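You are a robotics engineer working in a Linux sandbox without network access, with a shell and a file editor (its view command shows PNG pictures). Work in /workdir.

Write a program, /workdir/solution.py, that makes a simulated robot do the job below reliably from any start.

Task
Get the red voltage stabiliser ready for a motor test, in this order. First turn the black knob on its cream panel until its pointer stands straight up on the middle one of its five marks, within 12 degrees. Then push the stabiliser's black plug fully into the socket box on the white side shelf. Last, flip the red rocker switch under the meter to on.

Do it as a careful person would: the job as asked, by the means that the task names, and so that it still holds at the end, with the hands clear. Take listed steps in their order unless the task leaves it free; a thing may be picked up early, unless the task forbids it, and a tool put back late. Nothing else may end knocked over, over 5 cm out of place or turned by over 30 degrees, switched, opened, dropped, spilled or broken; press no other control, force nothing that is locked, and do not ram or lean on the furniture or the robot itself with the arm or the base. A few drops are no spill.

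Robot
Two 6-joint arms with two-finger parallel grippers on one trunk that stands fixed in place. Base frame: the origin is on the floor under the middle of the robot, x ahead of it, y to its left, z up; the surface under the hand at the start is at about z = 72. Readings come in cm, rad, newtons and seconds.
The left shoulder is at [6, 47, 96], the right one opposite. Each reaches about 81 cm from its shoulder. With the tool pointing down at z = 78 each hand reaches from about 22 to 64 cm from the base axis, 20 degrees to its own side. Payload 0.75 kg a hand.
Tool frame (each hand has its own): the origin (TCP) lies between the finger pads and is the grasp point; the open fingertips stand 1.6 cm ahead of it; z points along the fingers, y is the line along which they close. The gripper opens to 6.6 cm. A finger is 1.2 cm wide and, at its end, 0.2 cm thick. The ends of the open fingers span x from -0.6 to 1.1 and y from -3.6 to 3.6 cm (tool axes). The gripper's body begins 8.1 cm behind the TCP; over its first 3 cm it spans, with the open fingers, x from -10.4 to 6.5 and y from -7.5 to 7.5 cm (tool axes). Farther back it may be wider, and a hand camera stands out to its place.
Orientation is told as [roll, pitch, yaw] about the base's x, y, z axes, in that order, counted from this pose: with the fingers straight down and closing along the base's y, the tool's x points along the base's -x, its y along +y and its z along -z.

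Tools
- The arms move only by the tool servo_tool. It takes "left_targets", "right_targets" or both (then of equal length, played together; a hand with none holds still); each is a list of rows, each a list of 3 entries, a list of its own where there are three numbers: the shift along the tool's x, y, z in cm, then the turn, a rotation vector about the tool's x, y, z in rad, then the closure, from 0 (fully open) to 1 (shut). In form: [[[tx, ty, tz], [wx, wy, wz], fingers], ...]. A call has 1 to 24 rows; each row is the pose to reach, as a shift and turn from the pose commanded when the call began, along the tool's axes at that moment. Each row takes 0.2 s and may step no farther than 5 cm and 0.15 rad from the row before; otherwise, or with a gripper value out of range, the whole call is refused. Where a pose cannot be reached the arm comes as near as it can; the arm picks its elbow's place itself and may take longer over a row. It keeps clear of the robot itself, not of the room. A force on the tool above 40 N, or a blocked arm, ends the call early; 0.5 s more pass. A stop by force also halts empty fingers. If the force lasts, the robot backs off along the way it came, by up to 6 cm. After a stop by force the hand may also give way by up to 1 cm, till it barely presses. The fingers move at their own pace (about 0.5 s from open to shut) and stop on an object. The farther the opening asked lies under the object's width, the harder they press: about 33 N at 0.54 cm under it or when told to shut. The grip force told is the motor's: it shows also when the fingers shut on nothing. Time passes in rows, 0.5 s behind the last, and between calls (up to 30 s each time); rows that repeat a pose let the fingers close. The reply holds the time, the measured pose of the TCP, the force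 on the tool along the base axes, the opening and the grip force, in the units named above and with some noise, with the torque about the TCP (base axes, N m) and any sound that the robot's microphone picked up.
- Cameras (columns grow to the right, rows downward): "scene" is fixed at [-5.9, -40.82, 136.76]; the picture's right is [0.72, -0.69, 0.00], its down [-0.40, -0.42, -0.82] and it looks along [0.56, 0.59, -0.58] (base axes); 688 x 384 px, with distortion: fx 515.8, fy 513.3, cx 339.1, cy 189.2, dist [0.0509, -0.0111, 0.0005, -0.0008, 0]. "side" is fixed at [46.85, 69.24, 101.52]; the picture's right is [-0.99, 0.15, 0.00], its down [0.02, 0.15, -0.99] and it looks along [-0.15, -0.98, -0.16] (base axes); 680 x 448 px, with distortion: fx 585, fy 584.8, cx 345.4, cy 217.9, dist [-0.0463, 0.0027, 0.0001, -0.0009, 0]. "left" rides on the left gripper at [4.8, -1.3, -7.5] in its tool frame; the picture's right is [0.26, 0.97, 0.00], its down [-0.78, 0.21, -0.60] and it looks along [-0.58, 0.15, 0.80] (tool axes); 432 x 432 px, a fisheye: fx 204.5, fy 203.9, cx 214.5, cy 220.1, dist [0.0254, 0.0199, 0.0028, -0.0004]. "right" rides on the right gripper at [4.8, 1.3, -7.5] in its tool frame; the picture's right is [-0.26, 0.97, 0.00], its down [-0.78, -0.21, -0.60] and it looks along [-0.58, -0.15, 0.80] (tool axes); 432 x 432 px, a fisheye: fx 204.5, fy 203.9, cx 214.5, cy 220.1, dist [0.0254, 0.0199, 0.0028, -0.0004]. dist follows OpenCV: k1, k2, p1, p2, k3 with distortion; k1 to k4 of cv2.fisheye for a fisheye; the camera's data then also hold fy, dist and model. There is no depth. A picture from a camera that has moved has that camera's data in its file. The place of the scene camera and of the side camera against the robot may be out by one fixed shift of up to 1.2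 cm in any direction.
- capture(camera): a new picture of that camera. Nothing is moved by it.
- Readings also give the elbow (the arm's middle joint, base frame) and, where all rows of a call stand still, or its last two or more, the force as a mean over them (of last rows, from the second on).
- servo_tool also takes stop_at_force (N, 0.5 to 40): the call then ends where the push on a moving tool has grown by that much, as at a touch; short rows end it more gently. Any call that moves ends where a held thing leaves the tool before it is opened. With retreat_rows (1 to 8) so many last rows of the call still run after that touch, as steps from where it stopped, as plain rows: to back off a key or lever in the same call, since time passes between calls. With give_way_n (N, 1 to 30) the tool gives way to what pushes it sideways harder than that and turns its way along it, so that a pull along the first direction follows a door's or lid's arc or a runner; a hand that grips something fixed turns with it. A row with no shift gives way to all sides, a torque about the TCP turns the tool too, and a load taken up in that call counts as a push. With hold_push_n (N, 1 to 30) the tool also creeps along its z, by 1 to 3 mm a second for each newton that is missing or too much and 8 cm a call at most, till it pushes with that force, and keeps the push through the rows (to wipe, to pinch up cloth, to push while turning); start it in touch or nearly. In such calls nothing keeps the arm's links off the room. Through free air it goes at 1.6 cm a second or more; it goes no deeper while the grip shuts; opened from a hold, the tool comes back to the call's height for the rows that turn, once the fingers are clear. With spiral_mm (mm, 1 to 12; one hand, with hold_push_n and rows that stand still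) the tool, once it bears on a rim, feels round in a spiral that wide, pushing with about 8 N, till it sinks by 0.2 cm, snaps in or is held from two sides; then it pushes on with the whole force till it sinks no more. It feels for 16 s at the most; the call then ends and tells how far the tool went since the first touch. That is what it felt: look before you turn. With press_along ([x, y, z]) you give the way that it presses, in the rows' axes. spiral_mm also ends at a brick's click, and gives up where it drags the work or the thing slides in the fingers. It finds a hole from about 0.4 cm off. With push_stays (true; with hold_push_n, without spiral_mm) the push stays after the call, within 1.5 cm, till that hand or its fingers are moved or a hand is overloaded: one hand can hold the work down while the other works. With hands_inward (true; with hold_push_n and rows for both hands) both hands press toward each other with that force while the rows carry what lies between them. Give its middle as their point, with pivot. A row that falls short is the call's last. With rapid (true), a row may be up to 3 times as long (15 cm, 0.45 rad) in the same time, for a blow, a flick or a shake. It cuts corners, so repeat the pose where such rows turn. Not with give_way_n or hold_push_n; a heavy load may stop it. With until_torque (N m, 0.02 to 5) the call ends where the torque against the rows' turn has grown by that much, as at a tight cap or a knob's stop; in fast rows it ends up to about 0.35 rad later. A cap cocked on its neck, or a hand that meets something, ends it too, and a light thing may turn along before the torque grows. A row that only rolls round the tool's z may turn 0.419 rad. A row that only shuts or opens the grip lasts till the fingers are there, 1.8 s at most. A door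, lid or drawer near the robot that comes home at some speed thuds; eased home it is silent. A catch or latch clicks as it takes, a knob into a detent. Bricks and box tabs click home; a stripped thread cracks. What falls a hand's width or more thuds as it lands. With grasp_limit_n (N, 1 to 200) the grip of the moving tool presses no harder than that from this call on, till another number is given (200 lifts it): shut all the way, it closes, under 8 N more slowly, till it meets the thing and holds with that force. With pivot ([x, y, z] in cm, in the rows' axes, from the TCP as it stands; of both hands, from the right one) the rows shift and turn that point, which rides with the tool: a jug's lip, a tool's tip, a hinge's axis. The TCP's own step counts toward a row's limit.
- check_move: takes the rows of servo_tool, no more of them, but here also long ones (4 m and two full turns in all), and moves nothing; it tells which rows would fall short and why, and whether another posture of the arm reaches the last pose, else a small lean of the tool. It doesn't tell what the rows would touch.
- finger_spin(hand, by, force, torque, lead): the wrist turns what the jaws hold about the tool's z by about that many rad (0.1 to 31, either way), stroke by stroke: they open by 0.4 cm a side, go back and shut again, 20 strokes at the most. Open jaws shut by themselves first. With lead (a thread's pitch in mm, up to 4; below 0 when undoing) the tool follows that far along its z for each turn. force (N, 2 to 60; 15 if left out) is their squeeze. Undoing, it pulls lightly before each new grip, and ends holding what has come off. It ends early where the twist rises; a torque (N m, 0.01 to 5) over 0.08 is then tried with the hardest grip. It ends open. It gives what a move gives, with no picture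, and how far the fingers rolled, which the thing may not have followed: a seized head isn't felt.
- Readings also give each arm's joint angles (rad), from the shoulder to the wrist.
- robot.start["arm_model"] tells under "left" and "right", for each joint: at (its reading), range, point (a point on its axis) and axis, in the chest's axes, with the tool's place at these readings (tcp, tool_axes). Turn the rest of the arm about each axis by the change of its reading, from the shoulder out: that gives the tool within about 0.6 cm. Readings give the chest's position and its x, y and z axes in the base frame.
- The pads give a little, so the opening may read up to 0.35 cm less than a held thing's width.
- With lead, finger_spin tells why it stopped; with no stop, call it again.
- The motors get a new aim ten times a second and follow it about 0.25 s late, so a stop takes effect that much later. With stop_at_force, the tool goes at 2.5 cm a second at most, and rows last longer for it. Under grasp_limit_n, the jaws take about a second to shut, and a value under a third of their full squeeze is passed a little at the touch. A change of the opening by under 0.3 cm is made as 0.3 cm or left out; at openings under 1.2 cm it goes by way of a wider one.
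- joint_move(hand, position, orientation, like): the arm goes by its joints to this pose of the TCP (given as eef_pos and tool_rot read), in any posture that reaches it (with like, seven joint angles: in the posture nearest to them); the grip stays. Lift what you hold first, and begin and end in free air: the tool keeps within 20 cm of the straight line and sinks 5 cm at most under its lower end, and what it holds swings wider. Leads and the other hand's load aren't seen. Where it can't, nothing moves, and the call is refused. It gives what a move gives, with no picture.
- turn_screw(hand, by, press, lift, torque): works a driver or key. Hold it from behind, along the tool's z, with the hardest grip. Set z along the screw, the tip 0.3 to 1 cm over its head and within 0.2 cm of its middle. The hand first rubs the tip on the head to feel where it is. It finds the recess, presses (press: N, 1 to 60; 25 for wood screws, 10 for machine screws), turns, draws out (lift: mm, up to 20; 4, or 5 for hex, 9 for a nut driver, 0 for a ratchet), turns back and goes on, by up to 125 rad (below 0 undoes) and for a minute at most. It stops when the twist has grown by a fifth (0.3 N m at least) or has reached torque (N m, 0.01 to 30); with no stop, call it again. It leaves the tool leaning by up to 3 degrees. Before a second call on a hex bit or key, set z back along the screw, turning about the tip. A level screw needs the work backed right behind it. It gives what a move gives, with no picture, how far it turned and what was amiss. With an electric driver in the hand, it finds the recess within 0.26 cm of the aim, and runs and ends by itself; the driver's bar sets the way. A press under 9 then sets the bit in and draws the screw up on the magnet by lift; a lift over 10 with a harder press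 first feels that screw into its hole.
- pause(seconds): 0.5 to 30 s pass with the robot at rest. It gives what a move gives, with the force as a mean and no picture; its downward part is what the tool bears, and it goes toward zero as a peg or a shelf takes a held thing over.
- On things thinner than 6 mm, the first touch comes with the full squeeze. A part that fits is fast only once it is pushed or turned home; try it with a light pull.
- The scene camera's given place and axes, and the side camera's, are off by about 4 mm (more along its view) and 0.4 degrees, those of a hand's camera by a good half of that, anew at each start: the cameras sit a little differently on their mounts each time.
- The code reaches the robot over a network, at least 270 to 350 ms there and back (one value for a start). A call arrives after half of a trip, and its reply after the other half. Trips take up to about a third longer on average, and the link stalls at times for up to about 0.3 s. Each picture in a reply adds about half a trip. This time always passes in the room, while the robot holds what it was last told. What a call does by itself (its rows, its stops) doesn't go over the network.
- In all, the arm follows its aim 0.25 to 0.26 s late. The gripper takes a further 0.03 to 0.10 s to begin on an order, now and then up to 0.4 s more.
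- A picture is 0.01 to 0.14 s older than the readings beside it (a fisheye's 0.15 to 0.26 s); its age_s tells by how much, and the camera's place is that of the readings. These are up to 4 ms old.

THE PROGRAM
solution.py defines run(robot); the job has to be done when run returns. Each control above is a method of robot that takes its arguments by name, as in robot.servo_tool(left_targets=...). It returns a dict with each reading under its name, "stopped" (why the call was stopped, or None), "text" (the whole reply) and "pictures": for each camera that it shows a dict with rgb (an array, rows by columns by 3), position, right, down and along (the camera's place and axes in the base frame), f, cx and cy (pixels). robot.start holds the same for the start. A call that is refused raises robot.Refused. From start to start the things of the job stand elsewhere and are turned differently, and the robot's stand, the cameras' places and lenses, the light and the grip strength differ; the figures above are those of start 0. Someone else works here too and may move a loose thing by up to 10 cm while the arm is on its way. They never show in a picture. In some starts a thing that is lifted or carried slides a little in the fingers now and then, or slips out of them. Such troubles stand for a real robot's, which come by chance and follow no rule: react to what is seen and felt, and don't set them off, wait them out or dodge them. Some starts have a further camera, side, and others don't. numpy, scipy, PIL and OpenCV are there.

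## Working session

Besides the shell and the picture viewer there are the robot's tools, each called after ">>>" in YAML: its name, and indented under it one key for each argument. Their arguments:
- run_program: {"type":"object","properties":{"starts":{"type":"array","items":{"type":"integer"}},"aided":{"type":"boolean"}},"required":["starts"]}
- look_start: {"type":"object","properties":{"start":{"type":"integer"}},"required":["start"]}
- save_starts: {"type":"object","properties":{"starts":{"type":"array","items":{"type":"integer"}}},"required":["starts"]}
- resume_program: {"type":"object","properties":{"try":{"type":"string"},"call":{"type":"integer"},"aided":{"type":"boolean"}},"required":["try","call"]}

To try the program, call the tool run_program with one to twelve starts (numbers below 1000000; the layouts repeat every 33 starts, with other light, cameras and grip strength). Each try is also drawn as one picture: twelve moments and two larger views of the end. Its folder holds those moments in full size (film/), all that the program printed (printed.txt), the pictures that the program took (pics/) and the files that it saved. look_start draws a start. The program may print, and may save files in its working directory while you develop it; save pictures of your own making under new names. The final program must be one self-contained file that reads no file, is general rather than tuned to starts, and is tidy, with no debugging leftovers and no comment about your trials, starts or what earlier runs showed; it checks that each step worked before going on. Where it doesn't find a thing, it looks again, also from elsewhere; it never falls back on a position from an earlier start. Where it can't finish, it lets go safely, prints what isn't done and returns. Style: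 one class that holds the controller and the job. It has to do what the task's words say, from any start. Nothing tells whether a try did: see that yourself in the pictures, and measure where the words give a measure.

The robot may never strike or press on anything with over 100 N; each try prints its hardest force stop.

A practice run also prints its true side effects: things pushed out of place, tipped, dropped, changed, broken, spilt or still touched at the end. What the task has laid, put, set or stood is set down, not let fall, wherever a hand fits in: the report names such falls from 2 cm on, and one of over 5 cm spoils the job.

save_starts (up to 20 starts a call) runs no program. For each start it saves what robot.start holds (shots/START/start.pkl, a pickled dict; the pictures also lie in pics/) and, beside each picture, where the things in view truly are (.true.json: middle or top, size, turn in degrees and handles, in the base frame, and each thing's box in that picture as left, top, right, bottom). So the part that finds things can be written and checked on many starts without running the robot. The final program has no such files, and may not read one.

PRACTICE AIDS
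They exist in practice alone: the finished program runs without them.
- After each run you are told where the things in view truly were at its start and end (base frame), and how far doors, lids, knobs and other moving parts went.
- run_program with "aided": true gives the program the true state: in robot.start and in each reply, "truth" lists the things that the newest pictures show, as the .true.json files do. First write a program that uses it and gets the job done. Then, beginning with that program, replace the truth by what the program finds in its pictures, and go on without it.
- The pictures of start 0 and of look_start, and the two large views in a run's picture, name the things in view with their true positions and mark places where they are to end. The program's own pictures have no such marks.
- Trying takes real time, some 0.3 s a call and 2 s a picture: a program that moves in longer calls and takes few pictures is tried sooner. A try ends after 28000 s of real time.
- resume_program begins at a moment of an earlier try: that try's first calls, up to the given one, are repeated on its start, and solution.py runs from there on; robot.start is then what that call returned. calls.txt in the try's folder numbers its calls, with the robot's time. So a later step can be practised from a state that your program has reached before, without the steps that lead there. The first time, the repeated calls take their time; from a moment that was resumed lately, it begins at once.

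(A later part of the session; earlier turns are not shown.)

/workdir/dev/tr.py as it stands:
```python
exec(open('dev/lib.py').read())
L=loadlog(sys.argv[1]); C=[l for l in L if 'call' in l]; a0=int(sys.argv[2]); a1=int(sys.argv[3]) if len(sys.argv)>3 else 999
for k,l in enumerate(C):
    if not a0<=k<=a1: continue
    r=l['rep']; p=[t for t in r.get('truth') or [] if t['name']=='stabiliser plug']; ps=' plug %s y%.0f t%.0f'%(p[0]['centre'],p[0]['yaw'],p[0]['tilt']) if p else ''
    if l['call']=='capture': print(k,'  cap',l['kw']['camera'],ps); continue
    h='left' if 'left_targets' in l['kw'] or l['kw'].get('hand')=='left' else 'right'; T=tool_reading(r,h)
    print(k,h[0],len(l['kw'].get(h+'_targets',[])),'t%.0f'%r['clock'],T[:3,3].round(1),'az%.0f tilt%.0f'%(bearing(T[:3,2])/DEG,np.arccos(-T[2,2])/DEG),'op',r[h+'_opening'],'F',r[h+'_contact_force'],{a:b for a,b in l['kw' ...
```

>>> run_program:
  starts: [88,90,91,92,93,94,96,97,98]

```text
start 88: the program ran to its end; ended at 214 s after 89 calls; force stops 0; side effects: none; picture: runs/029_start88/film.png
truly, at the start (base frame, cm): boost knob middle [44.1, -12.6, 79.6], turned to 0.0 degrees (shut 0.0, open 160.0); stabiliser plug middle [42.5, 5.3, 74.0], turned 26.0 degrees; socket middle [57.3, 13.4, 72.5], turned 45.0 degrees; stabiliser switch middle [51.9, -4.0, 75.6], turned to -12.0 degrees (shut -12.0, open 12.0); voltage stabiliser middle [58.6, -19.3, 80.6], turned 50.0 degrees; purple slot pick middle [44.4, -23.1, 73.0], turned 140.0 degrees; bearing cup middle [41.9, -30.9, 72.8], turned 45.0 degrees; wooden tool handle middle [48.3, -29.1, 73.3], turned 146.0 degrees; insulation film square middle [25.2, -32.3, 72.0], its own corners [[26.6, -33.2, 72.0], [26.2, -31.0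, 72.0], [23.9, -31.4, 72.0], [24.3, -33.7, 72.0]], 100% lying open; insulation film square middle [27.4, -35.6, 72.0], its own corners [[27.5, -37.2, 72.0], [29.0, -35.5, 72.0], [27.2, -33.9, 72.0], [25.7, -35.7, 72.0]], 100% lying open; stabiliser cord middle [58.5, 0.2, 73.0]; lighter button middle [50.0, -38.9, 72.6], slid to -0.0 (shut 0.0, open 0.4); insulation film square middle [22.7, -34.9, 72.0], its own corners [[23.7, -36.2, 72.0], [24.0, -33.9, 72.0], [21.6, -33.6, 72.0], [21.4, -35.9, 72.0]], 100% lying open; insulation film square middle [24.8, -38.1, 72.0], its own corners [[24.5, -39.7, 72.0], [26.4, -38.5, 72.0], [25.2, -36.5, 72.0], [23.2, -37.7, 72.0]], 100% lying open; gas lighter middle [53.7, -39.1, 72.6], turned 7.0 degrees; insulation film square middle [20.1, -37.4, 72.0], its own corners [[20.8, -38.9, 72.0], [21.7, -36.8, 72.0], [19.5, -35.9, 72.0], [18.6, -38.0, 72.0]], 100% lying open
truly, at the end (base frame, cm): boost knob middle [44.1, -12.6, 79.6], turned to 80.0 degrees (shut 0.0, open 160.0); stabiliser plug middle [57.9, 12.7, 73.9], turned 44.0 degrees; socket middle [57.3, 13.4, 72.5], turned 45.0 degrees; stabiliser switch middle [51.9, -4.0, 75.8], turned to 12.0 degrees (shut -12.0, open 12.0); insulation film square middle [24.8, -38.1, 72.0], its own corners [[24.5, -39.7, 72.0], [26.4, -38.5, 72.0], [25.2, -36.5, 72.0], [23.2, -37.7, 72.0]], 100% lying open; insulation film square middle [27.4, -35.6, 72.0], its own corners [[27.5, -37.2, 72.0], [29.0, -35.5, 72.0], [27.2, -33.9, 72.0], [25.7, -35.7, 72.0]], 100% lying open; insulation film square middle [22.3, -40.7, 72.0], its own corners [[21.5, -42.1, 72.0], [23.7, -41.5, 72.0], [23.1, -39.2, 72.0], [20.8, -39.8, 72.0]], 100% lying open; insulation film square middle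 [22.7, -34.9, 72.0], its own corners [[23.7, -36.2, 72.0], [24.0, -33.9, 72.0], [21.6, -33.6, 72.0], [21.4, -35.9, 72.0]], 100% lying open; insulation film square middle [25.2, -32.3, 72.0], its own corners [[26.6, -33.2, 72.0], [26.2, -31.0, 72.0], [23.9, -31.4, 72.0], [24.3, -33.7, 72.0]], 100% lying open; insulation film square middle [20.1, -37.4, 72.0], its own corners [[20.8, -38.9, 72.0], [21.7, -36.8, 72.0], [19.5, -35.9, 72.0], [18.6, -38.0, 72.0]], 100% lying open; ball bearing middle [17.7, -42.1, 72.5], turned 45.0 degrees; ball bearing middle [15.5, -46.0, 72.5], turned 45.0 degrees; bearing cup middle [41.9, -30.9, 72.8], turned 45.0 degrees; small motor rotor middle [44.9, -44.3, 74.0], turned 107.0 degrees; wooden tool handle middle [48.3, -29.1, 73.3], turned 146.0 degrees; purple slot pick middle [44.4, -23.1, 73.0], turned 140.0 degrees
truly, parts that move: boost knob turns from 0 (shut) to 160 (open) degrees: 0 at the start, 0 to 80 on the way, 80 at the end; stabiliser switch turns from -12 (shut) to 12 (open) degrees: -12 at the start, -12 to 12 on the way, 12 at the end; lighter button slides from 0 (shut) to 4 (open) mm: -0 at the start, -0 to -0 on the way, -0 at the end; voltmeter needle turns from 0 (shut) to 90 (open) degrees: -0 at the start, -0 to 67.3 on the way, 64.6 at the end
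SUM {'turn_knob': 2, 'find_plug': 1, 'confirm_plug': 1, 'restand_plug': 0, 'take_plug': 1, 'push_plug': 1, 'press_rocker': 1}

start 90: the program ran to its end; ended at 209 s after 89 calls; force stops 0; side effects: none; picture: runs/029_start90/film.png
truly, at the start (base frame, cm): boost knob middle [44.1, -19.7, 79.6], turned to 0.0 degrees (shut 0.0, open 160.0); stabiliser plug middle [33.6, 2.9, 74.0], turned 121.0 degrees; socket middle [57.3, 6.4, 72.5], turned 45.0 degrees; stabiliser switch middle [51.9, -11.1, 75.6], turned to -12.0 degrees (shut -12.0, open 12.0); voltage stabiliser middle [58.6, -26.3, 80.6], turned 50.0 degrees; purple slot pick middle [44.4, -30.2, 73.0], turned 140.0 degrees; wooden tool handle middle [48.3, -36.2, 73.3], turned 146.0 degrees; bearing cup middle [41.9, -38.0, 72.8], turned 45.0 degrees; capacitor with a cream lead middle [55.7, -41.1, 73.5], turned 146.0 degrees; gas lighter middle [53.7, -46.2, 72.6], turned 7.0 degrees; insulation film square middle [25.2, -39.4, 72.0], its own corners [[26.6, -40.3, 72.0], [26.2, -38.0, 72.0], [23.9, -38.5, 72.0], [24.3, -40.7, 72.0]], 100% lying open; insulation film square middle [27.4, -42.6, 72.0], its own corners [[27.5, -44.3, 72.0], [29.0, -42.6, 72.0], [27.2, -41.0, 72.0], [25.7, -42.7, 72.0]], 100% lying open; small motor rotor middle [44.9, -51.4, 74.0], turned 107.0 degrees; stabiliser cord middle [53.6, 5.6, 71.7]; sandpaper piece middle [54.9, -48.2, 72.0], its own corners [[53.1, -48.9, 72.0], [56.7, -48.8, 72.0], [56.6, -47.5, 72.0], [53.0, -47.7, 72.0]], 100% lying open; insulation film square middle [22.7, -41.9, 72.0], its own corners [[23.7, -43.2, 72.0], [24.0, -40.9, 72.0], [21.6, -40.6, 72.0], [21.4, -42.9, 72.0]], 100% lying open
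truly, at the end (base frame, cm): boost knob middle [44.1, -19.7, 79.6], turned to 80.0 degrees (shut 0.0, open 160.0); stabiliser plug middle [56.6, 7.0, 73.9], turned -134.0 degrees; socket middle [57.3, 6.4, 72.5], turned 45.0 degrees; stabiliser switch middle [51.9, -11.1, 75.8], turned to 12.0 degrees (shut -12.0, open 12.0); insulation film square middle [25.2, -39.4, 72.0], its own corners [[26.6, -40.3, 72.0], [26.2, -38.0, 72.0], [23.9, -38.5, 72.0], [24.3, -40.7, 72.0]], 100% lying open; insulation film square middle [27.4, -42.6, 72.0], its own corners [[27.5, -44.3, 72.0], [29.0, -42.6, 72.0], [27.2, -41.0, 72.0], [25.7, -42.7, 72.0]], 100% lying open; insulation film square middle [22.7, -41.9, 72.0], its own corners [[23.7, -43.2, 72.0], [24.0, -40.9, 72.0], [21.6, -40.6, 72.0], [21.4, -42.9, 72.0]], 100% lying open; insulation film square middle [24.8, -45.2, 72.0], its own corners [[24.5, -46.8, 72.0], [26.4, -45.6, 72.0], [25.2, -43.6, 72.0], [23.2, -44.8, 72.0]], 100% lying open; insulation film square middle [20.1, -44.5, 72.0], its own corners [[20.8, -46.0, 72.0], [21.7, -43.9, 72.0], [19.5, -42.9, 72.0], [18.6, -45.0, 72.0]], 100% lying open; insulation film square middle [22.3, -47.7, 72.0], its own corners [[21.5, -49.2, 72.0], [23.7, -48.6, 72.0], [23.1, -46.3, 72.0], [20.8, -46.9, 72.0]], 100% lying open; bearing cup middle [41.9, -38.0, 72.8], turned 45.0 degrees; ball bearing middle [17.7, -49.2, 72.5], turned 45.0 degrees; ball bearing middle [15.5, -53.0, 72.5], turned 45.0 degrees; purple slot pick middle [44.4, -30.2, 73.0], turned 140.0 degrees; wooden tool handle middle [48.3, -36.2, 73.3], turned 146.0 degrees; small motor rotor middle [44.9, -51.4, 74.0], turned 107.0 degrees
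truly, parts that move: boost knob turns from 0 (shut) to 160 (open) degrees: 0 at the start, 0 to 80.9 on the way, 80 at the end; stabiliser switch turns from -12 (shut) to 12 (open) degrees: -12 at the start, -12 to 12 on the way, 12 at the end; voltmeter needle turns from 0 (shut) to 90 (open) degrees: -0 at the start, -0 to 64.6 on the way, 64.6 at the end
SUM {'turn_knob': 2, 'find_plug': 1, 'confirm_plug': 1, 'restand_plug': 0, 'take_plug': 1, 'push_plug': 1, 'press_rocker': 1}

start 91: the program ran to its end; ended at 208 s after 89 calls; force stops 1, the hardest at 40 N; side effects: none; picture: runs/029_start91/film.png
truly, at the start (base frame, cm): boost knob middle [40.5, -23.2, 79.6], turned to 0.0 degrees (shut 0.0, open 160.0); stabiliser plug middle [33.0, 2.1, 74.0], turned 164.0 degrees; socket middle [53.7, 2.8, 72.5], turned 45.0 degrees; stabiliser switch middle [48.4, -14.6, 75.6], turned to -12.0 degrees (shut -12.0, open 12.0); stabiliser cord middle [50.0, 3.7, 71.6]; voltage stabiliser middle [55.1, -29.9, 80.6], turned 50.0 degrees; purple slot pick middle [40.9, -33.7, 73.0], turned 140.0 degrees; bearing cup middle [38.4, -41.5, 72.8], turned 45.0 degrees; wooden tool handle middle [44.7, -39.7, 73.3], turned 146.0 degrees; insulation film square middle [21.7, -42.9, 72.0], its own corners [[23.1, -43.8, 72.0], [22.7, -41.6, 72.0], [20.3, -42.0, 72.0], [20.7, -44.3, 72.0]], 100% lying open; insulation film square middle [23.8, -46.2, 72.0], its own corners [[24.0, -47.8, 72.0], [25.5, -46.1, 72.0], [23.7, -44.5, 72.0], [22.2, -46.3, 72.0]], 100% lying open; insulation film square middle [19.2, -45.5, 72.0], its own corners [[20.2, -46.8, 72.0], [20.5, -44.5, 72.0], [18.1, -44.2, 72.0], [17.8, -46.5, 72.0]], 100% lying open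; capacitor with a cream lead middle [52.2, -44.7, 73.5], turned 146.0 degrees; insulation film square middle [21.3, -48.7, 72.0], its own corners [[20.9, -50.4, 72.0], [22.9, -49.1, 72.0], [21.6, -47.1, 72.0], [19.7, -48.3, 72.0]], 100% lying open; gas lighter middle [50.2, -49.7, 72.6], turned 7.0 degrees; insulation film square middle [16.6, -48.0, 72.0], its own corners [[17.2, -49.6, 72.0], [18.2, -47.5, 72.0], [16.0, -46.5, 72.0], [15.0, -48.6, 72.0]], 100% lying open
truly, at the end (base frame, cm): boost knob middle [40.5, -23.2, 79.6], turned to 80.0 degrees (shut 0.0, open 160.0); stabiliser plug middle [53.1, 3.5, 73.9], turned -134.0 degrees; socket middle [53.7, 2.8, 72.5], turned 45.0 degrees; stabiliser switch middle [48.4, -14.6, 75.8], turned to 12.0 degrees (shut -12.0, open 12.0); insulation film square middle [21.7, -42.9, 72.0], its own corners [[23.1, -43.8, 72.0], [22.7, -41.6, 72.0], [20.3, -42.0, 72.0], [20.7, -44.3, 72.0]], 100% lying open; insulation film square middle [23.8, -46.2, 72.0], its own corners [[24.0, -47.8, 72.0], [25.5, -46.1, 72.0], [23.7, -44.5, 72.0], [22.2, -46.3, 72.0]], 100% lying open; bearing cup middle [38.4, -41.5, 72.8], turned 45.0 degrees; insulation film square middle [19.2, -45.5, 72.0], its own corners [[20.2, -46.8, 72.0], [20.5, -44.5, 72.0], [18.1, -44.2, 72.0], [17.8, -46.5, 72.0]], 100% lying open; insulation film square middle [21.3, -48.7, 72.0], its own corners [[20.9, -50.4, 72.0], [22.9, -49.1, 72.0], [21.6, -47.1, 72.0], [19.7, -48.3, 72.0]], 100% lying open; purple slot pick middle [40.9, -33.7, 73.0], turned 140.0 degrees; insulation film square middle [16.6, -48.0, 72.0], its own corners [[17.2, -49.6, 72.0], [18.2, -47.5, 72.0], [16.0, -46.5, 72.0], [15.0, -48.6, 72.0]], 100% lying open; wooden tool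 handle middle [44.7, -39.7, 73.3], turned 146.0 degrees; insulation film square middle [18.7, -51.3, 72.0], its own corners [[17.9, -52.7, 72.0], [20.1, -52.1, 72.0], [19.5, -49.8, 72.0], [17.3, -50.4, 72.0]], 100% lying open; voltage stabiliser middle [55.1, -29.9, 80.6], turned 50.0 degrees; ball bearing middle [14.1, -52.8, 72.5], turned 45.0 degrees; small motor rotor middle [41.4, -55.0, 74.0], turned 107.0 degrees
truly, parts that move: boost knob turns from 0 (shut) to 160 (open) degrees: 0 at the start, 0 to 80.8 on the way, 80 at the end; stabiliser switch turns from -12 (shut) to 12 (open) degrees: -12 at the start, -12 to 12 on the way, 12 at the end; voltmeter needle turns from 0 (shut) to 90 (open) degrees: -0 at the start, -0 to 64.6 on the way, 64.6 at the end; small counter wheel turns from 0 (shut) to 360 (open) degrees: 0 at the start, 0 to 0 on the way, 0 at the end
SUM {'turn_knob': 2, 'find_plug': 1, 'confirm_plug': 1, 'restand_plug': 0, 'take_plug': 1, 'push_plug': 1, 'press_rocker': 1}

start 92: the program ran to its end; ended at 214 s after 88 calls; force stops 0; side effects: none; picture: runs/029_start92/film.png
truly, at the start (base frame, cm): boost knob middle [40.5, -16.1, 79.6], turned to 0.0 degrees (shut 0.0, open 160.0); stabiliser plug middle [32.5, -5.9, 74.0], turned 178.0 degrees; socket middle [53.7, 9.9, 72.5], turned 45.0 degrees; stabiliser switch middle [48.4, -7.6, 75.6], turned to -12.0 degrees (shut -12.0, open 12.0); voltage stabiliser middle [55.1, -22.8, 80.6], turned 50.0 degrees; stabiliser cord middle [47.5, 6.3, 73.0]; purple slot pick middle [40.9, -26.6, 73.0], turned 140.0 degrees; wooden tool handle middle [44.7, -32.6, 73.3], turned 146.0 degrees; bearing cup middle [38.4, -34.5, 72.8], turned 45.0 degrees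; steel pin middle [41.5, -40.5, 72.1], turned 45.0 degrees; capacitor with a cream lead middle [52.2, -37.6, 73.5], turned 146.0 degrees; insulation film square middle [21.7, -35.9, 72.0], its own corners [[23.1, -36.8, 72.0], [22.7, -34.5, 72.0], [20.3, -34.9, 72.0], [20.7, -37.2, 72.0]], 100% lying open; insulation film square middle [23.8, -39.1, 72.0], its own corners [[24.0, -40.8, 72.0], [25.5, -39.0, 72.0], [23.7, -37.5, 72.0], [22.2, -39.2, 72.0]], 100% lying open; gas lighter middle [50.2, -42.7, 72.6], turned 7.0 degrees; small motor rotor middle [41.4, -47.9, 74.0], turned 107.0 degrees; sandpaper piece middle [51.3, -44.7, 72.0], its own corners [[49.6, -45.4, 72.0], [53.2, -45.2, 72.0], [53.1, -44.0, 72.0], [49.5, -44.1, 72.0]], 100% lying open
truly, at the end (base frame, cm): boost knob middle [40.5, -16.1, 79.6], turned to 80.0 degrees (shut 0.0, open 160.0); stabiliser plug middle [53.1, 10.6, 73.9], turned -135.0 degrees; socket middle [53.7, 9.9, 72.5], turned 45.0 degrees; stabiliser switch middle [48.4, -7.6, 75.8], turned to 12.0 degrees (shut -12.0, open 12.0); insulation film square middle [23.8, -39.1, 72.0], its own corners [[24.0, -40.8, 72.0], [25.5, -39.0, 72.0], [23.7, -37.5, 72.0], [22.2, -39.2, 72.0]], 100% lying open; insulation film square middle [21.7, -35.9, 72.0], its own corners [[23.1, -36.8, 72.0], [22.7, -34.5, 72.0], [20.3, -34.9, 72.0], [20.7, -37.2, 72.0]], 100% lying open; insulation film square middle [21.3, -41.7, 72.0], its own corners [[20.9, -43.3, 72.0], [22.9, -42.1, 72.0], [21.6, -40.0, 72.0], [19.7, -41.2, 72.0]], 100% lying open; insulation film square middle [19.2, -38.4, 72.0], its own corners [[20.2, -39.7, 72.0], [20.5, -37.4, 72.0], [18.1, -37.1, 72.0], [17.8, -39.4, 72.0]], 100% lying open; bearing cup middle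 [38.4, -34.5, 72.8], turned 45.0 degrees; insulation film square middle [18.7, -44.2, 72.0], its own corners [[17.9, -45.7, 72.0], [20.2, -45.1, 72.0], [19.5, -42.7, 72.0], [17.3, -43.3, 72.0]], 100% lying open; insulation film square middle [16.6, -40.9, 72.0], its own corners [[17.2, -42.5, 72.0], [18.2, -40.4, 72.0], [16.0, -39.4, 72.0], [15.0, -41.5, 72.0]], 100% lying open; ball bearing middle [14.1, -45.7, 72.5], turned 45.0 degrees; small motor rotor middle [41.4, -47.9, 74.0], turned 107.0 degrees; wooden tool handle middle [44.7, -32.6, 73.3], turned 146.0 degrees; purple slot pick middle [40.9, -26.6, 73.0], turned 140.0 degrees; voltage stabiliser middle [55.1, -22.8, 80.6], turned 50.0 degrees
truly, parts that move: boost knob turns from 0 (shut) to 160 (open) degrees: 0 at the start, 0 to 80.7 on the way, 80 at the end; stabiliser switch turns from -12 (shut) to 12 (open) degrees: -12 at the start, -12 to 12 on the way, 12 at the end; voltmeter needle turns from 0 (shut) to 90 (open) degrees: -0 at the start, -0 to 64.6 on the way, 64.6 at the end; small counter wheel turns from 0 (shut) to 360 (open) degrees: 0 at the start, 0 to 0 on the way, 0 at the end
SUM {'turn_knob': 2, 'find_plug': 1, 'confirm_plug': 1, 'restand_plug': 0, 'take_plug': 1, 'push_plug': 1, 'press_rocker': 1}

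start 93: the program ran to its end; ended at 215 s after 96 calls; force stops 1, the hardest at 40 N; side effects: none; picture: runs/029_start93/film.png
truly, at the start (base frame, cm): boost knob middle [40.5, -23.2, 79.6], turned to 0.0 degrees (shut 0.0, open 160.0); stabiliser plug middle [33.0, 3.2, 74.0], turned 110.0 degrees; socket middle [53.7, 2.8, 72.5], turned 45.0 degrees; stabiliser switch middle [48.4, -14.6, 75.6], turned to -12.0 degrees (shut -12.0, open 12.0); voltage stabiliser middle [55.1, -29.9, 80.6], turned 50.0 degrees; wooden tool handle middle [44.7, -39.7, 73.3], turned 146.0 degrees; purple slot pick middle [40.9, -33.7, 73.0], turned 140.0 degrees; bearing cup middle [38.4, -41.5, 72.8], turned 45.0 degrees; capacitor with a cream lead middle [52.2, -44.6, 73.5], turned 146.0 degrees; lighter button middle [46.4, -49.5, 72.6], slid to -0.0 (shut 0.0, open 0.4); gas lighter middle [50.2, -49.7, 72.6], turned 7.0 degrees; small counter wheel middle [72.0, -46.6, 86.4], turned to 0.0 degrees (shut 0.0, open 360.0); sandpaper piece middle [51.3, -51.7, 72.0], its own corners [[49.6, -52.5, 72.0], [53.2, -52.3, 72.0], [53.1, -51.0, 72.0], [49.5, -51.2, 72.0]], 100% lying open; winder spindle middle [69.3, -55.6, 90.8], turned to -0.0 degrees (shut 0.0, open 360.0); green wire offcut middle [46.4, -53.3, 72.1], turned 45.0 degrees; spindle clamp disc middle [63.3, -61.5, 90.8], slid to 0.0 (shut 0.0, open 9.0)
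truly, at the end (base frame, cm): boost knob middle [40.5, -23.2, 79.6], turned to 80.0 degrees (shut 0.0, open 160.0); stabiliser plug middle [54.4, 2.2, 73.9], turned 45.0 degrees; socket middle [53.7, 2.8, 72.5], turned 45.0 degrees; stabiliser switch middle [48.4, -14.6, 75.8], turned to 12.0 degrees (shut -12.0, open 12.0); insulation film square middle [21.7, -42.9, 72.0], its own corners [[23.1, -43.8, 72.0], [22.7, -41.6, 72.0], [20.3, -42.0, 72.0], [20.7, -44.3, 72.0]], 100% lying open; bearing cup middle [38.4, -41.5, 72.8], turned 45.0 degrees; insulation film square middle [23.8, -46.2, 72.0], its own corners [[24.0, -47.8, 72.0], [25.5, -46.1, 72.0], [23.7, -44.5, 72.0], [22.2, -46.3, 72.0]], 100% lying open; insulation film square middle [19.2, -45.5, 72.0], its own corners [[20.2, -46.8, 72.0], [20.5, -44.5, 72.0], [18.1, -44.2, 72.0], [17.8, -46.5, 72.0]], 100% lying open; insulation film square middle [21.3, -48.7, 72.0], its own corners [[20.9, -50.3, 72.0], [22.9, -49.1, 72.0], [21.6, -47.1, 72.0], [19.7, -48.3, 72.0]], 100% lying open; purple slot pick middle [40.9, -33.7, 73.0], turned 140.0 degrees; wooden tool handle middle [44.7, -39.7, 73.3], turned 146.0 degrees; insulation film square middle [16.6, -48.0, 72.0], its own corners [[17.2, -49.6, 72.0], [18.2, -47.4, 72.0], [16.0, -46.5, 72.0], [15.1, -48.6, 72.0]], 100% lying open; insulation film square middle [18.7, -51.3, 72.0], its own corners [[17.9, -52.7, 72.0], [20.2, -52.1, 72.0], [19.5, -49.8, 72.0], [17.3, -50.4, 72.0]], 100% lying open; voltage stabiliser middle [55.1, -29.9, 80.6], turned 50.0 degrees; ball bearing middle [14.1, -52.8, 72.5], turned 45.0 degrees; small motor rotor middle [41.4, -54.9, 74.0], turned 107.0 degrees
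truly, parts that move: boost knob turns from 0 (shut) to 160 (open) degrees: 0 at the start, 0 to 80.9 on the way, 80 at the end; stabiliser switch turns from -12 (shut) to 12 (open) degrees: -12 at the start, -12 to 12 on the way, 12 at the end; lighter button slides from 0 (shut) to 4 (open) mm: -0 at the start, -0 to -0 on the way, -0 at the end; small counter wheel turns from 0 (shut) to 360 (open) degrees: 0 at the start, 0 to 0 on the way, 0 at the end; winder spindle turns from 0 (shut) to 360 (open) degrees: -0 at the start, -0 to -0 on the way, -0 at the end; spindle clamp disc slides from 0 (shut) to 90 (open) mm: 0 at the start, 0 to 0 on the way, 0 at the end; voltmeter needle turns from 0 (shut) to 90 (open) degrees: -0 at the start, -0 to 64.6 on the way, 64.6 at the end
SUM {'turn_knob': 2, 'find_plug': 1, 'confirm_plug': 1, 'restand_plug': 0, 'take_plug': 1, 'push_plug': 1, 'press_rocker': 1}

start 94: the program ran to its end; ended at 208 s after 86 calls; force stops 0; side effects: none; picture: runs/029_start94/film.png
truly, at the start (base frame, cm): boost knob middle [40.5, -16.1, 79.6], turned to 0.0 degrees (shut 0.0, open 160.0); stabiliser plug middle [36.7, -5.5, 74.0], turned 2.0 degrees; socket middle [53.7, 9.9, 72.5], turned 45.0 degrees; stabiliser switch middle [48.4, -7.5, 75.6], turned to -12.0 degrees (shut -12.0, open 12.0); voltage stabiliser middle [55.1, -22.8, 80.6], turned 50.0 degrees; purple slot pick middle [40.9, -26.6, 73.0], turned 140.0 degrees; wooden tool handle middle [44.7, -32.6, 73.3], turned 146.0 degrees; bearing cup middle [38.4, -34.5, 72.8], turned 45.0 degrees; steel pin middle [41.5, -40.5, 72.1], turned 45.0 degrees; stabiliser cord middle [51.5, -6.8, 74.3]; capacitor with a cream lead middle [52.2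, -37.6, 73.5], turned 146.0 degrees; lighter button middle [46.4, -42.4, 72.6], slid to -0.0 (shut 0.0, open 0.4); gas lighter middle [50.2, -42.7, 72.6], turned 7.0 degrees; green wire offcut middle [46.4, -46.2, 72.1], turned 45.0 degrees; insulation film square middle [21.7, -35.8, 72.0], its own corners [[23.1, -36.8, 72.0], [22.7, -34.5, 72.0], [20.3, -34.9, 72.0], [20.7, -37.2, 72.0]], 100% lying open; insulation film square middle [23.8, -39.1, 72.0], its own corners [[24.0, -40.8, 72.0], [25.5, -39.0, 72.0], [23.7, -37.4, 72.0], [22.2, -39.2, 72.0]], 100% lying open
truly, at the end (base frame, cm): boost knob middle [40.5, -16.1, 79.6], turned to 80.0 degrees (shut 0.0, open 160.0); stabiliser plug middle [54.4, 9.2, 73.9], turned 44.0 degrees; socket middle [53.7, 9.9, 72.5], turned 45.0 degrees; stabiliser switch middle [48.4, -7.6, 75.8], turned to 12.0 degrees (shut -12.0, open 12.0); insulation film square middle [23.8, -39.1, 72.0], its own corners [[24.0, -40.8, 72.0], [25.5, -39.0, 72.0], [23.7, -37.4, 72.0], [22.2, -39.2, 72.0]], 100% lying open; insulation film square middle [21.7, -35.8, 72.0], its own corners [[23.1, -36.8, 72.0], [22.7, -34.5, 72.0], [20.3, -34.9, 72.0], [20.7, -37.2, 72.0]], 100% lying open; insulation film square middle [21.3, -41.6, 72.0], its own corners [[20.9, -43.3, 72.0], [22.9, -42.1, 72.0], [21.6, -40.0, 72.0], [19.7, -41.2, 72.0]], 100% lying open; insulation film square middle [19.2, -38.4, 72.0], its own corners [[20.2, -39.7, 72.0], [20.5, -37.4, 72.0], [18.1, -37.1, 72.0], [17.8, -39.4, 72.0]], 100% lying open; bearing cup middle [38.4, -34.5, 72.8], turned 45.0 degrees; insulation film square middle [18.7, -44.2, 72.0], its own corners [[17.9, -45.7, 72.0], [20.2, -45.1, 72.0], [19.5, -42.7, 72.0], [17.3, -43.3, 72.0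]], 100% lying open; insulation film square middle [16.6, -40.9, 72.0], its own corners [[17.2, -42.5, 72.0], [18.2, -40.4, 72.0], [16.0, -39.4, 72.0], [15.1, -41.5, 72.0]], 100% lying open; ball bearing middle [14.1, -45.7, 72.5], turned 45.0 degrees; small motor rotor middle [41.4, -47.9, 74.0], turned 107.0 degrees; purple slot pick middle [40.9, -26.6, 73.0], turned 140.0 degrees; wooden tool handle middle [44.7, -32.6, 73.3], turned 146.0 degrees; lighter button middle [46.4, -42.4, 72.6], slid to -0.0 (shut 0.0, open 0.4)
truly, parts that move: boost knob turns from 0 (shut) to 160 (open) degrees: 0 at the start, 0 to 80.4 on the way, 80 at the end; stabiliser switch turns from -12 (shut) to 12 (open) degrees: -12 at the start, -12 to 12 on the way, 12 at the end; lighter button slides from 0 (shut) to 4 (open) mm: -0 at the start, -0 to -0 on the way, -0 at the end; voltmeter needle turns from 0 (shut) to 90 (open) degrees: -0 at the start, -0 to 64.6 on the way, 64.6 at the end
SUM {'turn_knob': 2, 'find_plug': 1, 'confirm_plug': 1, 'restand_plug': 0, 'take_plug': 1, 'push_plug': 1, 'press_rocker': 1}

start 96: the program ran to its end; ended at 241 s after 108 calls; force stops 0; side effects: none; picture: runs/029_start96/film.png
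truly, at the start (base frame, cm): boost knob middle [40.5, -16.1, 79.6], turned to 0.0 degrees (shut 0.0, open 160.0); stabiliser plug middle [41.4, -3.6, 74.0], turned -138.0 degrees; socket middle [53.7, 9.9, 72.5], turned 45.0 degrees; stabiliser switch middle [48.4, -7.5, 75.6], turned to -12.0 degrees (shut -12.0, open 12.0); voltage stabiliser middle [55.1, -22.8, 80.6], turned 50.0 degrees; purple slot pick middle [40.9, -26.6, 73.0], turned 140.0 degrees; wooden tool handle middle [44.7, -32.6, 73.3], turned 146.0 degrees; bearing cup middle [38.4, -34.5, 72.8], turned 45.0 degrees; capacitor with a cream lead middle [52.2, -37.6, 73.5], turned 146.0 degrees; lighter button middle [46.4, -42.4, 72.6], slid to -0.0 (shut 0.0, open 0.4); gas lighter middle [50.2, -42.7, 72.6], turned 7.0 degrees; insulation film square middle [21.7, -35.8, 72.0], its own corners [[23.1, -36.8, 72.0], [22.7, -34.5, 72.0], [20.3, -34.9, 72.0], [20.7, -37.2, 72.0]], 100% lying open; insulation film square middle [23.8, -39.1, 72.0], its own corners [[24.0, -40.8, 72.0], [25.5, -39.0, 72.0], [23.7, -37.4, 72.0], [22.2, -39.2, 72.0]], 100% lying open; green wire offcut middle [46.4, -46.2, 72.1], turned 45.0 degrees; small motor rotor middle [41.4, -47.9, 74.0], turned 107.0 degrees; insulation film square middle [19.2, -38.4, 72.0], its own corners [[20.2, -39.7, 72.0], [20.5, -37.4, 72.0], [18.1, -37.1, 72.0], [17.8, -39.4, 72.0]], 100% lying open
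truly, at the end (base frame, cm): boost knob middle [40.5, -16.1, 79.6], turned to 80.0 degrees (shut 0.0, open 160.0); stabiliser plug middle [53.1, 10.6, 73.9], turned -135.0 degrees; socket middle [53.7, 9.9, 72.5], turned 45.0 degrees; stabiliser switch middle [48.4, -7.5, 75.8], turned to 12.0 degrees (shut -12.0, open 12.0); insulation film square middle [23.8, -39.1, 72.0], its own corners [[24.0, -40.8, 72.0], [25.5, -39.0, 72.0], [23.7, -37.4, 72.0], [22.2, -39.2, 72.0]], 100% lying open; insulation film square middle [21.7, -35.8, 72.0], its own corners [[23.1, -36.8, 72.0], [22.7, -34.5, 72.0], [20.3, -34.9, 72.0], [20.7, -37.2, 72.0]], 100% lying open; insulation film square middle [21.3, -41.6, 72.0], its own corners [[20.9, -43.3, 72.0], [22.9, -42.1, 72.0], [21.6, -40.0, 72.0], [19.7, -41.2, 72.0]], 100% lying open; insulation film square middle [19.2, -38.4, 72.0], its own corners [[20.2, -39.7, 72.0], [20.5, -37.4, 72.0], [18.1, -37.1, 72.0], [17.8, -39.4, 72.0]], 100% lying open; insulation film square middle [18.7, -44.2, 72.0], its own corners [[17.9, -45.7, 72.0], [20.2, -45.1, 72.0], [19.5, -42.7, 72.0], [17.3, -43.3, 72.0]], 100% lying open; bearing cup middle [38.4, -34.5, 72.8], turned 45.0 degrees; insulation film square middle [16.6, -40.9, 72.0], its own corners [[17.2, -42.5, 72.0], [18.2, -40.4, 72.0], [16.0, -39.4, 72.0], [15.1, -41.5, 72.0]], 100% lying open; ball bearing middle [14.1, -45.7, 72.5], turned 45.0 degrees; small motor rotor middle [41.4, -47.9, 74.0], turned 107.0 degrees; wooden tool handle middle [44.7, -32.6, 73.3], turned 146.0 degrees; purple slot pick middle [40.9, -26.6, 73.0], turned 140.0 degrees; ball bearing middle [12.0, -49.5, 72.5], turned 45.0 degrees
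truly, parts that move: boost knob turns from 0 (shut) to 160 (open) degrees: 0 at the start, 0 to 81.8 on the way, 80 at the end; stabiliser switch turns from -12 (shut) to 12 (open) degrees: -12 at the start, -12 to 12 on the way, 12 at the end; lighter button slides from 0 (shut) to 4 (open) mm: -0 at the start, -0 to -0 on the way, -0 at the end; voltmeter needle turns from 0 (shut) to 90 (open) degrees: -0 at the start, -0 to 64.6 on the way, 64.6 at the end
SUM {'turn_knob': 2, 'find_plug': 1, 'confirm_plug': 1, 'restand_plug': 0, 'take_plug': 1, 'push_plug': 1, 'press_rocker': 2}

start 97: the program ran to its end; ended at 207 s after 88 calls; force stops 0; side effects: none; picture: runs/029_start97/film.png
truly, at the start (base frame, cm): boost knob middle [40.5, -16.1, 79.6], turned to 0.0 degrees (shut 0.0, open 160.0); stabiliser plug middle [32.8, 2.3, 74.0], turned 65.0 degrees; socket middle [53.7, 9.9, 72.5], turned 45.0 degrees; stabiliser switch middle [48.4, -7.6, 75.6], turned to -12.0 degrees (shut -12.0, open 12.0); voltage stabiliser middle [55.1, -22.8, 80.6], turned 50.0 degrees; stabiliser cord middle [50.6, 6.1, 72.3]; purple slot pick middle [40.9, -26.6, 73.0], turned 140.0 degrees; wooden tool handle middle [44.7, -32.6, 73.3], turned 146.0 degrees; bearing cup middle [38.4, -34.5, 72.8], turned 45.0 degrees; insulation film square middle [21.7, -35.9, 72.0], its own corners [[23.1, -36.8, 72.0], [22.7, -34.5, 72.0], [20.3, -34.9, 72.0], [20.7, -37.2, 72.0]], 100% lying open; insulation film square middle [23.8, -39.1, 72.0], its own corners [[24.0, -40.8, 72.0], [25.5, -39.0, 72.0], [23.7, -37.5, 72.0], [22.2, -39.2, 72.0]], 100% lying open; gas lighter middle [50.2, -42.7, 72.6], turned 7.0 degrees; insulation film square middle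 [19.2, -38.4, 72.0], its own corners [[20.2, -39.7, 72.0], [20.5, -37.4, 72.0], [18.1, -37.1, 72.0], [17.8, -39.4, 72.0]], 100% lying open; insulation film square middle [21.3, -41.7, 72.0], its own corners [[20.9, -43.3, 72.0], [22.9, -42.1, 72.0], [21.6, -40.0, 72.0], [19.7, -41.2, 72.0]], 100% lying open; small motor rotor middle [41.4, -47.9, 74.0], turned 107.0 degrees; insulation film square middle [16.6, -40.9, 72.0], its own corners [[17.2, -42.5, 72.0], [18.2, -40.4, 72.0], [16.0, -39.4, 72.0], [15.0, -41.5, 72.0]], 100% lying open
truly, at the end (base frame, cm): boost knob middle [40.5, -16.1, 79.6], turned to 80.0 degrees (shut 0.0, open 160.0); stabiliser plug middle [54.4, 9.2, 73.9], turned 45.0 degrees; socket middle [53.7, 9.9, 72.5], turned 45.0 degrees; stabiliser switch middle [48.4, -7.6, 75.8], turned to 12.0 degrees (shut -12.0, open 12.0); insulation film square middle [23.8, -39.1, 72.0], its own corners [[24.0, -40.8, 72.0], [25.5, -39.0, 72.0], [23.7, -37.5, 72.0], [22.2, -39.2, 72.0]], 100% lying open; insulation film square middle [21.7, -35.9, 72.0], its own corners [[23.1, -36.8, 72.0], [22.7, -34.5, 72.0], [20.3, -34.9, 72.0], [20.7, -37.2, 72.0]], 100% lying open; insulation film square middle [21.3, -41.7, 72.0], its own corners [[20.9, -43.3, 72.0], [22.9, -42.1, 72.0], [21.6, -40.0, 72.0], [19.7, -41.2, 72.0]], 100% lying open; insulation film square middle [19.2, -38.4, 72.0], its own corners [[20.2, -39.7, 72.0], [20.5, -37.4, 72.0], [18.1, -37.1, 72.0], [17.8, -39.4, 72.0]], 100% lying open; insulation film square middle [18.7, -44.2, 72.0], its own corners [[17.9, -45.7, 72.0], [20.2, -45.1, 72.0], [19.5, -42.7, 72.0], [17.3, -43.3, 72.0]], 100% lying open; insulation film square middle [16.6, -40.9, 72.0], its own corners [[17.2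, -42.5, 72.0], [18.2, -40.4, 72.0], [16.0, -39.4, 72.0], [15.0, -41.5, 72.0]], 100% lying open; bearing cup middle [38.4, -34.5, 72.8], turned 45.0 degrees; ball bearing middle [14.1, -45.7, 72.5], turned 45.0 degrees; small motor rotor middle [41.4, -47.9, 74.0], turned 107.0 degrees; wooden tool handle middle [44.7, -32.6, 73.3], turned 146.0 degrees; purple slot pick middle [40.9, -26.6, 73.0], turned 140.0 degrees; gas lighter middle [50.2, -42.7, 72.6], turned 7.0 degrees
truly, parts that move: boost knob turns from 0 (shut) to 160 (open) degrees: 0 at the start, 0 to 80.9 on the way, 80 at the end; stabiliser switch turns from -12 (shut) to 12 (open) degrees: -12 at the start, -12 to 12 on the way, 12 at the end; voltmeter needle turns from 0 (shut) to 90 (open) degrees: -0 at the start, -0 to 64.6 on the way, 64.6 at the end
SUM {'turn_knob': 2, 'find_plug': 1, 'confirm_plug': 1, 'restand_plug': 0, 'take_plug': 1, 'push_plug': 1, 'press_rocker': 1}

start 98: the program ran to its end; ended at 190 s after 82 calls; force stops 0; side effects: none; picture: runs/029_start98/film.png
truly, at the start (base frame, cm): boost knob middle [44.1, -12.6, 79.6], turned to 0.0 degrees (shut 0.0, open 160.0); stabiliser plug middle [32.6, -0.9, 74.0], turned 94.0 degrees; socket middle [57.3, 13.4, 72.5], turned 45.0 degrees; stabiliser switch middle [51.9, -4.0, 75.6], turned to -12.0 degrees (shut -12.0, open 12.0); voltage stabiliser middle [58.6, -19.3, 80.6], turned 50.0 degrees; purple slot pick middle [44.4, -23.1, 73.0], turned 140.0 degrees; bearing cup middle [41.9, -30.9, 72.8], turned 45.0 degrees; wooden tool handle middle [48.3, -29.1, 73.3], turned 146.0 degrees; insulation film square middle [25.2, -32.3, 72.0], its own corners [[26.6, -33.2, 72.0],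 [26.2, -31.0, 72.0], [23.9, -31.4, 72.0], [24.3, -33.7, 72.0]], 100% lying open; steel pin middle [45.1, -37.0, 72.1], turned 45.0 degrees; insulation film square middle [27.4, -35.6, 72.0], its own corners [[27.5, -37.2, 72.0], [29.0, -35.5, 72.0], [27.2, -33.9, 72.0], [25.7, -35.7, 72.0]], 100% lying open; stabiliser cord middle [51.7, 7.8, 73.0]; insulation film square middle [22.7, -34.9, 72.0], its own corners [[23.7, -36.2, 72.0], [24.0, -33.9, 72.0], [21.6, -33.6, 72.0], [21.4, -35.9, 72.0]], 100% lying open; insulation film square middle [24.8, -38.1, 72.0], its own corners [[24.5, -39.7, 72.0], [26.4, -38.5, 72.0], [25.2, -36.5, 72.0], [23.2, -37.7, 72.0]], 100% lying open; capacitor with a cream lead middle [55.7, -34.0, 73.5], turned 146.0 degrees; insulation film square middle [20.1, -37.4, 72.0], its own corners [[20.8, -38.9, 72.0], [21.7, -36.8, 72.0], [19.5, -35.9, 72.0], [18.6, -38.0, 72.0]], 100% lying open
truly, at the end (base frame, cm): boost knob middle [44.1, -12.6, 79.6], turned to 80.0 degrees (shut 0.0, open 160.0); stabiliser plug middle [57.9, 12.7, 73.9], turned 44.0 degrees; socket middle [57.3, 13.4, 72.5], turned 45.0 degrees; stabiliser switch middle [51.9, -4.0, 75.8], turned to 12.0 degrees (shut -12.0, open 12.0); insulation film square middle [24.8, -38.1, 72.0], its own corners [[24.5, -39.7, 72.0], [26.4, -38.5, 72.0], [25.2, -36.5, 72.0], [23.2, -37.7, 72.0]], 100% lying open; insulation film square middle [27.4, -35.6, 72.0], its own corners [[27.5, -37.2, 72.0], [29.0, -35.5, 72.0], [27.2, -33.9, 72.0], [25.7, -35.7, 72.0]], 100% lying open; insulation film square middle [22.3, -40.7, 72.0], its own corners [[21.5, -42.1, 72.0], [23.7, -41.5, 72.0], [23.1, -39.2, 72.0], [20.8, -39.8, 72.0]], 100% lying open; insulation film square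 middle [22.7, -34.9, 72.0], its own corners [[23.7, -36.2, 72.0], [24.0, -33.9, 72.0], [21.6, -33.6, 72.0], [21.4, -35.9, 72.0]], 100% lying open; insulation film square middle [25.2, -32.3, 72.0], its own corners [[26.6, -33.2, 72.0], [26.2, -31.0, 72.0], [23.9, -31.4, 72.0], [24.3, -33.7, 72.0]], 100% lying open; insulation film square middle [20.1, -37.4, 72.0], its own corners [[20.8, -38.9, 72.0], [21.7, -36.8, 72.0], [19.5, -35.9, 72.0], [18.6, -38.0, 72.0]], 100% lying open; ball bearing middle [17.7, -42.1, 72.5], turned 45.0 degrees; ball bearing middle [15.5, -46.0, 72.5], turned 45.0 degrees; bearing cup middle [41.9, -30.9, 72.8], turned 45.0 degrees; small motor rotor middle [44.9, -44.3, 74.0], turned 107.0 degrees; wooden tool handle middle [48.3, -29.1, 73.3], turned 146.0 degrees; purple slot pick middle [44.4, -23.1, 73.0], turned 140.0 degrees
truly, parts that move: boost knob turns from 0 (shut) to 160 (open) degrees: 0 at the start, 0 to 80.5 on the way, 80 at the end; stabiliser switch turns from -12 (shut) to 12 (open) degrees: -12 at the start, -12 to 12 on the way, 12 at the end; voltmeter needle turns from 0 (shut) to 90 (open) degrees: -0 at the start, -0 to 64.6 on the way, 64.6 at the end; lighter button slides from 0 (shut) to 4 (open) mm: -0 at the start, -0 to -0 on the way, -0 at the end
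SUM {'turn_knob': 2, 'find_plug': 1, 'confirm_plug': 1, 'restand_plug': 0, 'take_plug': 1, 'push_plug': 1, 'press_rocker': 1}
```

```bash
cd /workdir; for d in runs/029_*; do echo -n "$d: "; ls $d/pics | grep -c side; done; grep -n "press_rocker" runs/029_start96/trace.txt; tail -12 runs/029_start96/trace.txt; python dev/tr.py 029_start96 76
```

```text
runs/029_start88: 4
runs/029_start90: 4
runs/029_start91: 4
runs/029_start92: 4
runs/029_start93: 4
runs/029_start94: 4
runs/029_start96: 4
runs/029_start97: 4
runs/029_start98: 4
39:> press_rocker left call 71
42:> press_rocker left call 95
46:SUM {'turn_knob': 2, 'find_plug': 1, 'confirm_plug': 1, 'restand_plug': 0, 'take_plug': 1, 'push_plug': 1, 'press_rocker': 2}
> switch_on call 66
   fit#94 panel q=0.86 moved [-0.07 -0.   -0.1 ] [ 0.   0.1 -0. ]
   fit#97 panel q=0.78 moved [0.09 0.   0.1 ] [-0.5 -0.2 -0. ]
   fit#99 panel q=0.78 moved [ 0.04 -0.02  0.05] [-0.4 -0.1 -0.1]
> press_rocker left call 71
   fit#104 panel q=0.82 moved [-0.05 -0.05  0.18] [-0.2 -0.1 -0.1]
   fit#125 panel q=0.81 moved [-0.05  0.01  0.11] [-0.1 -0.1 -0.1]
> press_rocker left call 95
   fit#128 panel q=0.78 moved [-0.07  0.04  0.09] [-0.3 -0.1 -0.1]
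   fit#137 panel q=0.74 moved [-0.05  0.01  0.09] [-0.5 -0.2 -0.1]
offsets [0.2 0.1 0.2 1.4 1.6 2.6] [-0.7 -0.7  0.8  2.6 -0.9 -1.1]
SUM {'turn_knob': 2, 'find_plug': 1, 'confirm_plug': 1, 'restand_plug': 0, 'take_plug': 1, 'push_plug': 1, 'press_rocker': 2}
76 l 4 t179 [44.4 -2.8 79. ] az-36 tilt55 op 0.0 F [-0.3, 2.5, 5.9]   
77 l 6 t181 [45.5 -4.3 77.1] az-37 tilt56 op 0.0 F [-8.7, 9.7, 7.8]   
78 l 5 t183 [46.4 -5.2 77.4] az-37 tilt56 op 0.0 F [-7.2, 6.8, 7.7]   
79 l 3 t185 [46.5 -5.2 77.5] az-37 tilt56 op 0.0 F [-2.8, 4.0, -2.8]   
80 l 3 t186 [46.6 -5.3 77.6] az-37 tilt56 op 0.0 F [8.0, -11.3, -8.9]   
81 l 6 t188 [47.1 -5.7 77. ] az-37 tilt56 op 0.0 F [-10.7, 13.1, 8.7]   
82 l 4 t190 [46.5 -5.  76.9] az-37 tilt56 op 0.0 F [10.5, -12.4, -13.4]   
83 l 3 t191 [46.6 -5.1 77.8] az-37 tilt57 op 0.0 F [5.2, -6.8, -10.4]   
84 l 3 t193 [46.6 -5.1 77.8] az-37 tilt57 op 0.0 F [-3.9, 7.2, 5.9]   
85 l 3 t194 [46.5 -5.2 77.6] az-37 tilt56 op 0.0 F [-4.3, 8.2, 6.6]   
86 l 3 t196 [46.5 -5.2 77.7] az-37 tilt57 op 0.0 F [-5.9, 4.8, -0.2]   
87 l 8 t198 [47.1 -5.8 76.5] az-38 tilt55 op 0.0 F [-15.0, 15.7, 8.4]   
88 l 5 t200 [46.6 -5.2 77.5] az-37 tilt56 op 0.0 F [9.8, -14.3, -12.8]   
89 l 3 t201 [46.5 -5.3 77.9] az-38 tilt57 op 0.0 F [9.7, -11.1, -11.2]   
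90 l 3 t203 [46.5 -5.3 77.7] az-38 tilt57 op 0.0 F [-1.0, -0.7, 4.8]   
91 l 8 t205 [46.9 -6.2 76.2] az-38 tilt55 op 0.0 F [-17.3, 17.6, 9.2]  ['heard: click, click'] 
92 l 5 t207 [46.7 -4.9 77.6] az-37 tilt56 op 0.0 F [10.5, -12.0, -12.7]   
93 l 8 t210 [44.  -2.9 79.8] az-37 tilt56 op 0.0 F [10.2, -13.4, -10.8]   
94 l 4 t212 [44.1 -2.9 79.9] az-37 tilt57 op 6.61 F [8.7, -9.5, -10.7]   
95   cap left 
96 l 3 t215 [44.3 -3.6 80.6] az-38 tilt57 op 6.61 F [-4.7, 6.0, -0.5]   
97   cap left 
98 l 4 t219 [44.3 -3.6 80.7] az-38 tilt57 op 0.0 F [-4.3, 5.2, 1.0]   
99 l 7 t221 [46.  -4.7 77.8] az-37 tilt57 op 0.0 F [-5.4, 5.4, 7.4]   
100 l 4 t223 [46.7 -5.2 77.8] az-38 tilt57 op 0.0 F [-9.0, 10.8, 7.3]   
101 l 6 t225 [47.2 -5.9 77.4] az-38 tilt56 op 0.0 F [-14.1, 14.5, 10.1]  ['heard: click'] 
102 l 4 t227 [46.6 -5.2 77.8] az-37 tilt56 op 0.0 F [11.2, -13.0, -12.5]   
103 l 8 t229 [44.  -3.1 80. ] az-37 tilt57 op 0.0 F [11.3, -13.8, -12.0]   
104 l 4 t231 [44.1 -3.  80.1] az-37 tilt57 op 6.61 F [9.4, -10.9, -10.9]   
105   cap left 
106 l 5 t235 [44.5 -1.4 86.8] az-46 tilt56 op 6.61 F [8.3, -11.9, -9.7]   
107 l 0 t237 [43.7  3.3 93.4] az-55 tilt52 op 6.61 F [11.2, -10.3, -8.6] {'hand': 'left', 'position': [43.79051575086305, 3.4844786556821017, 95.90134064758692], 'like': [0.8191551667224793, 0.33395296717878264, 0.0, 1.7500855803215865, 0.7223338075290121, 0.1595860226135612, -0.509468245764978], 'orientation': [-0.3668054371859284, -0.8885018559792958, -0.48983570647781804]}  
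108 l 17 t241 [ 27.7  37.8 104.2] az-26 tilt17 op 6.61 F [10.7, -5.3, 3.9]   
```

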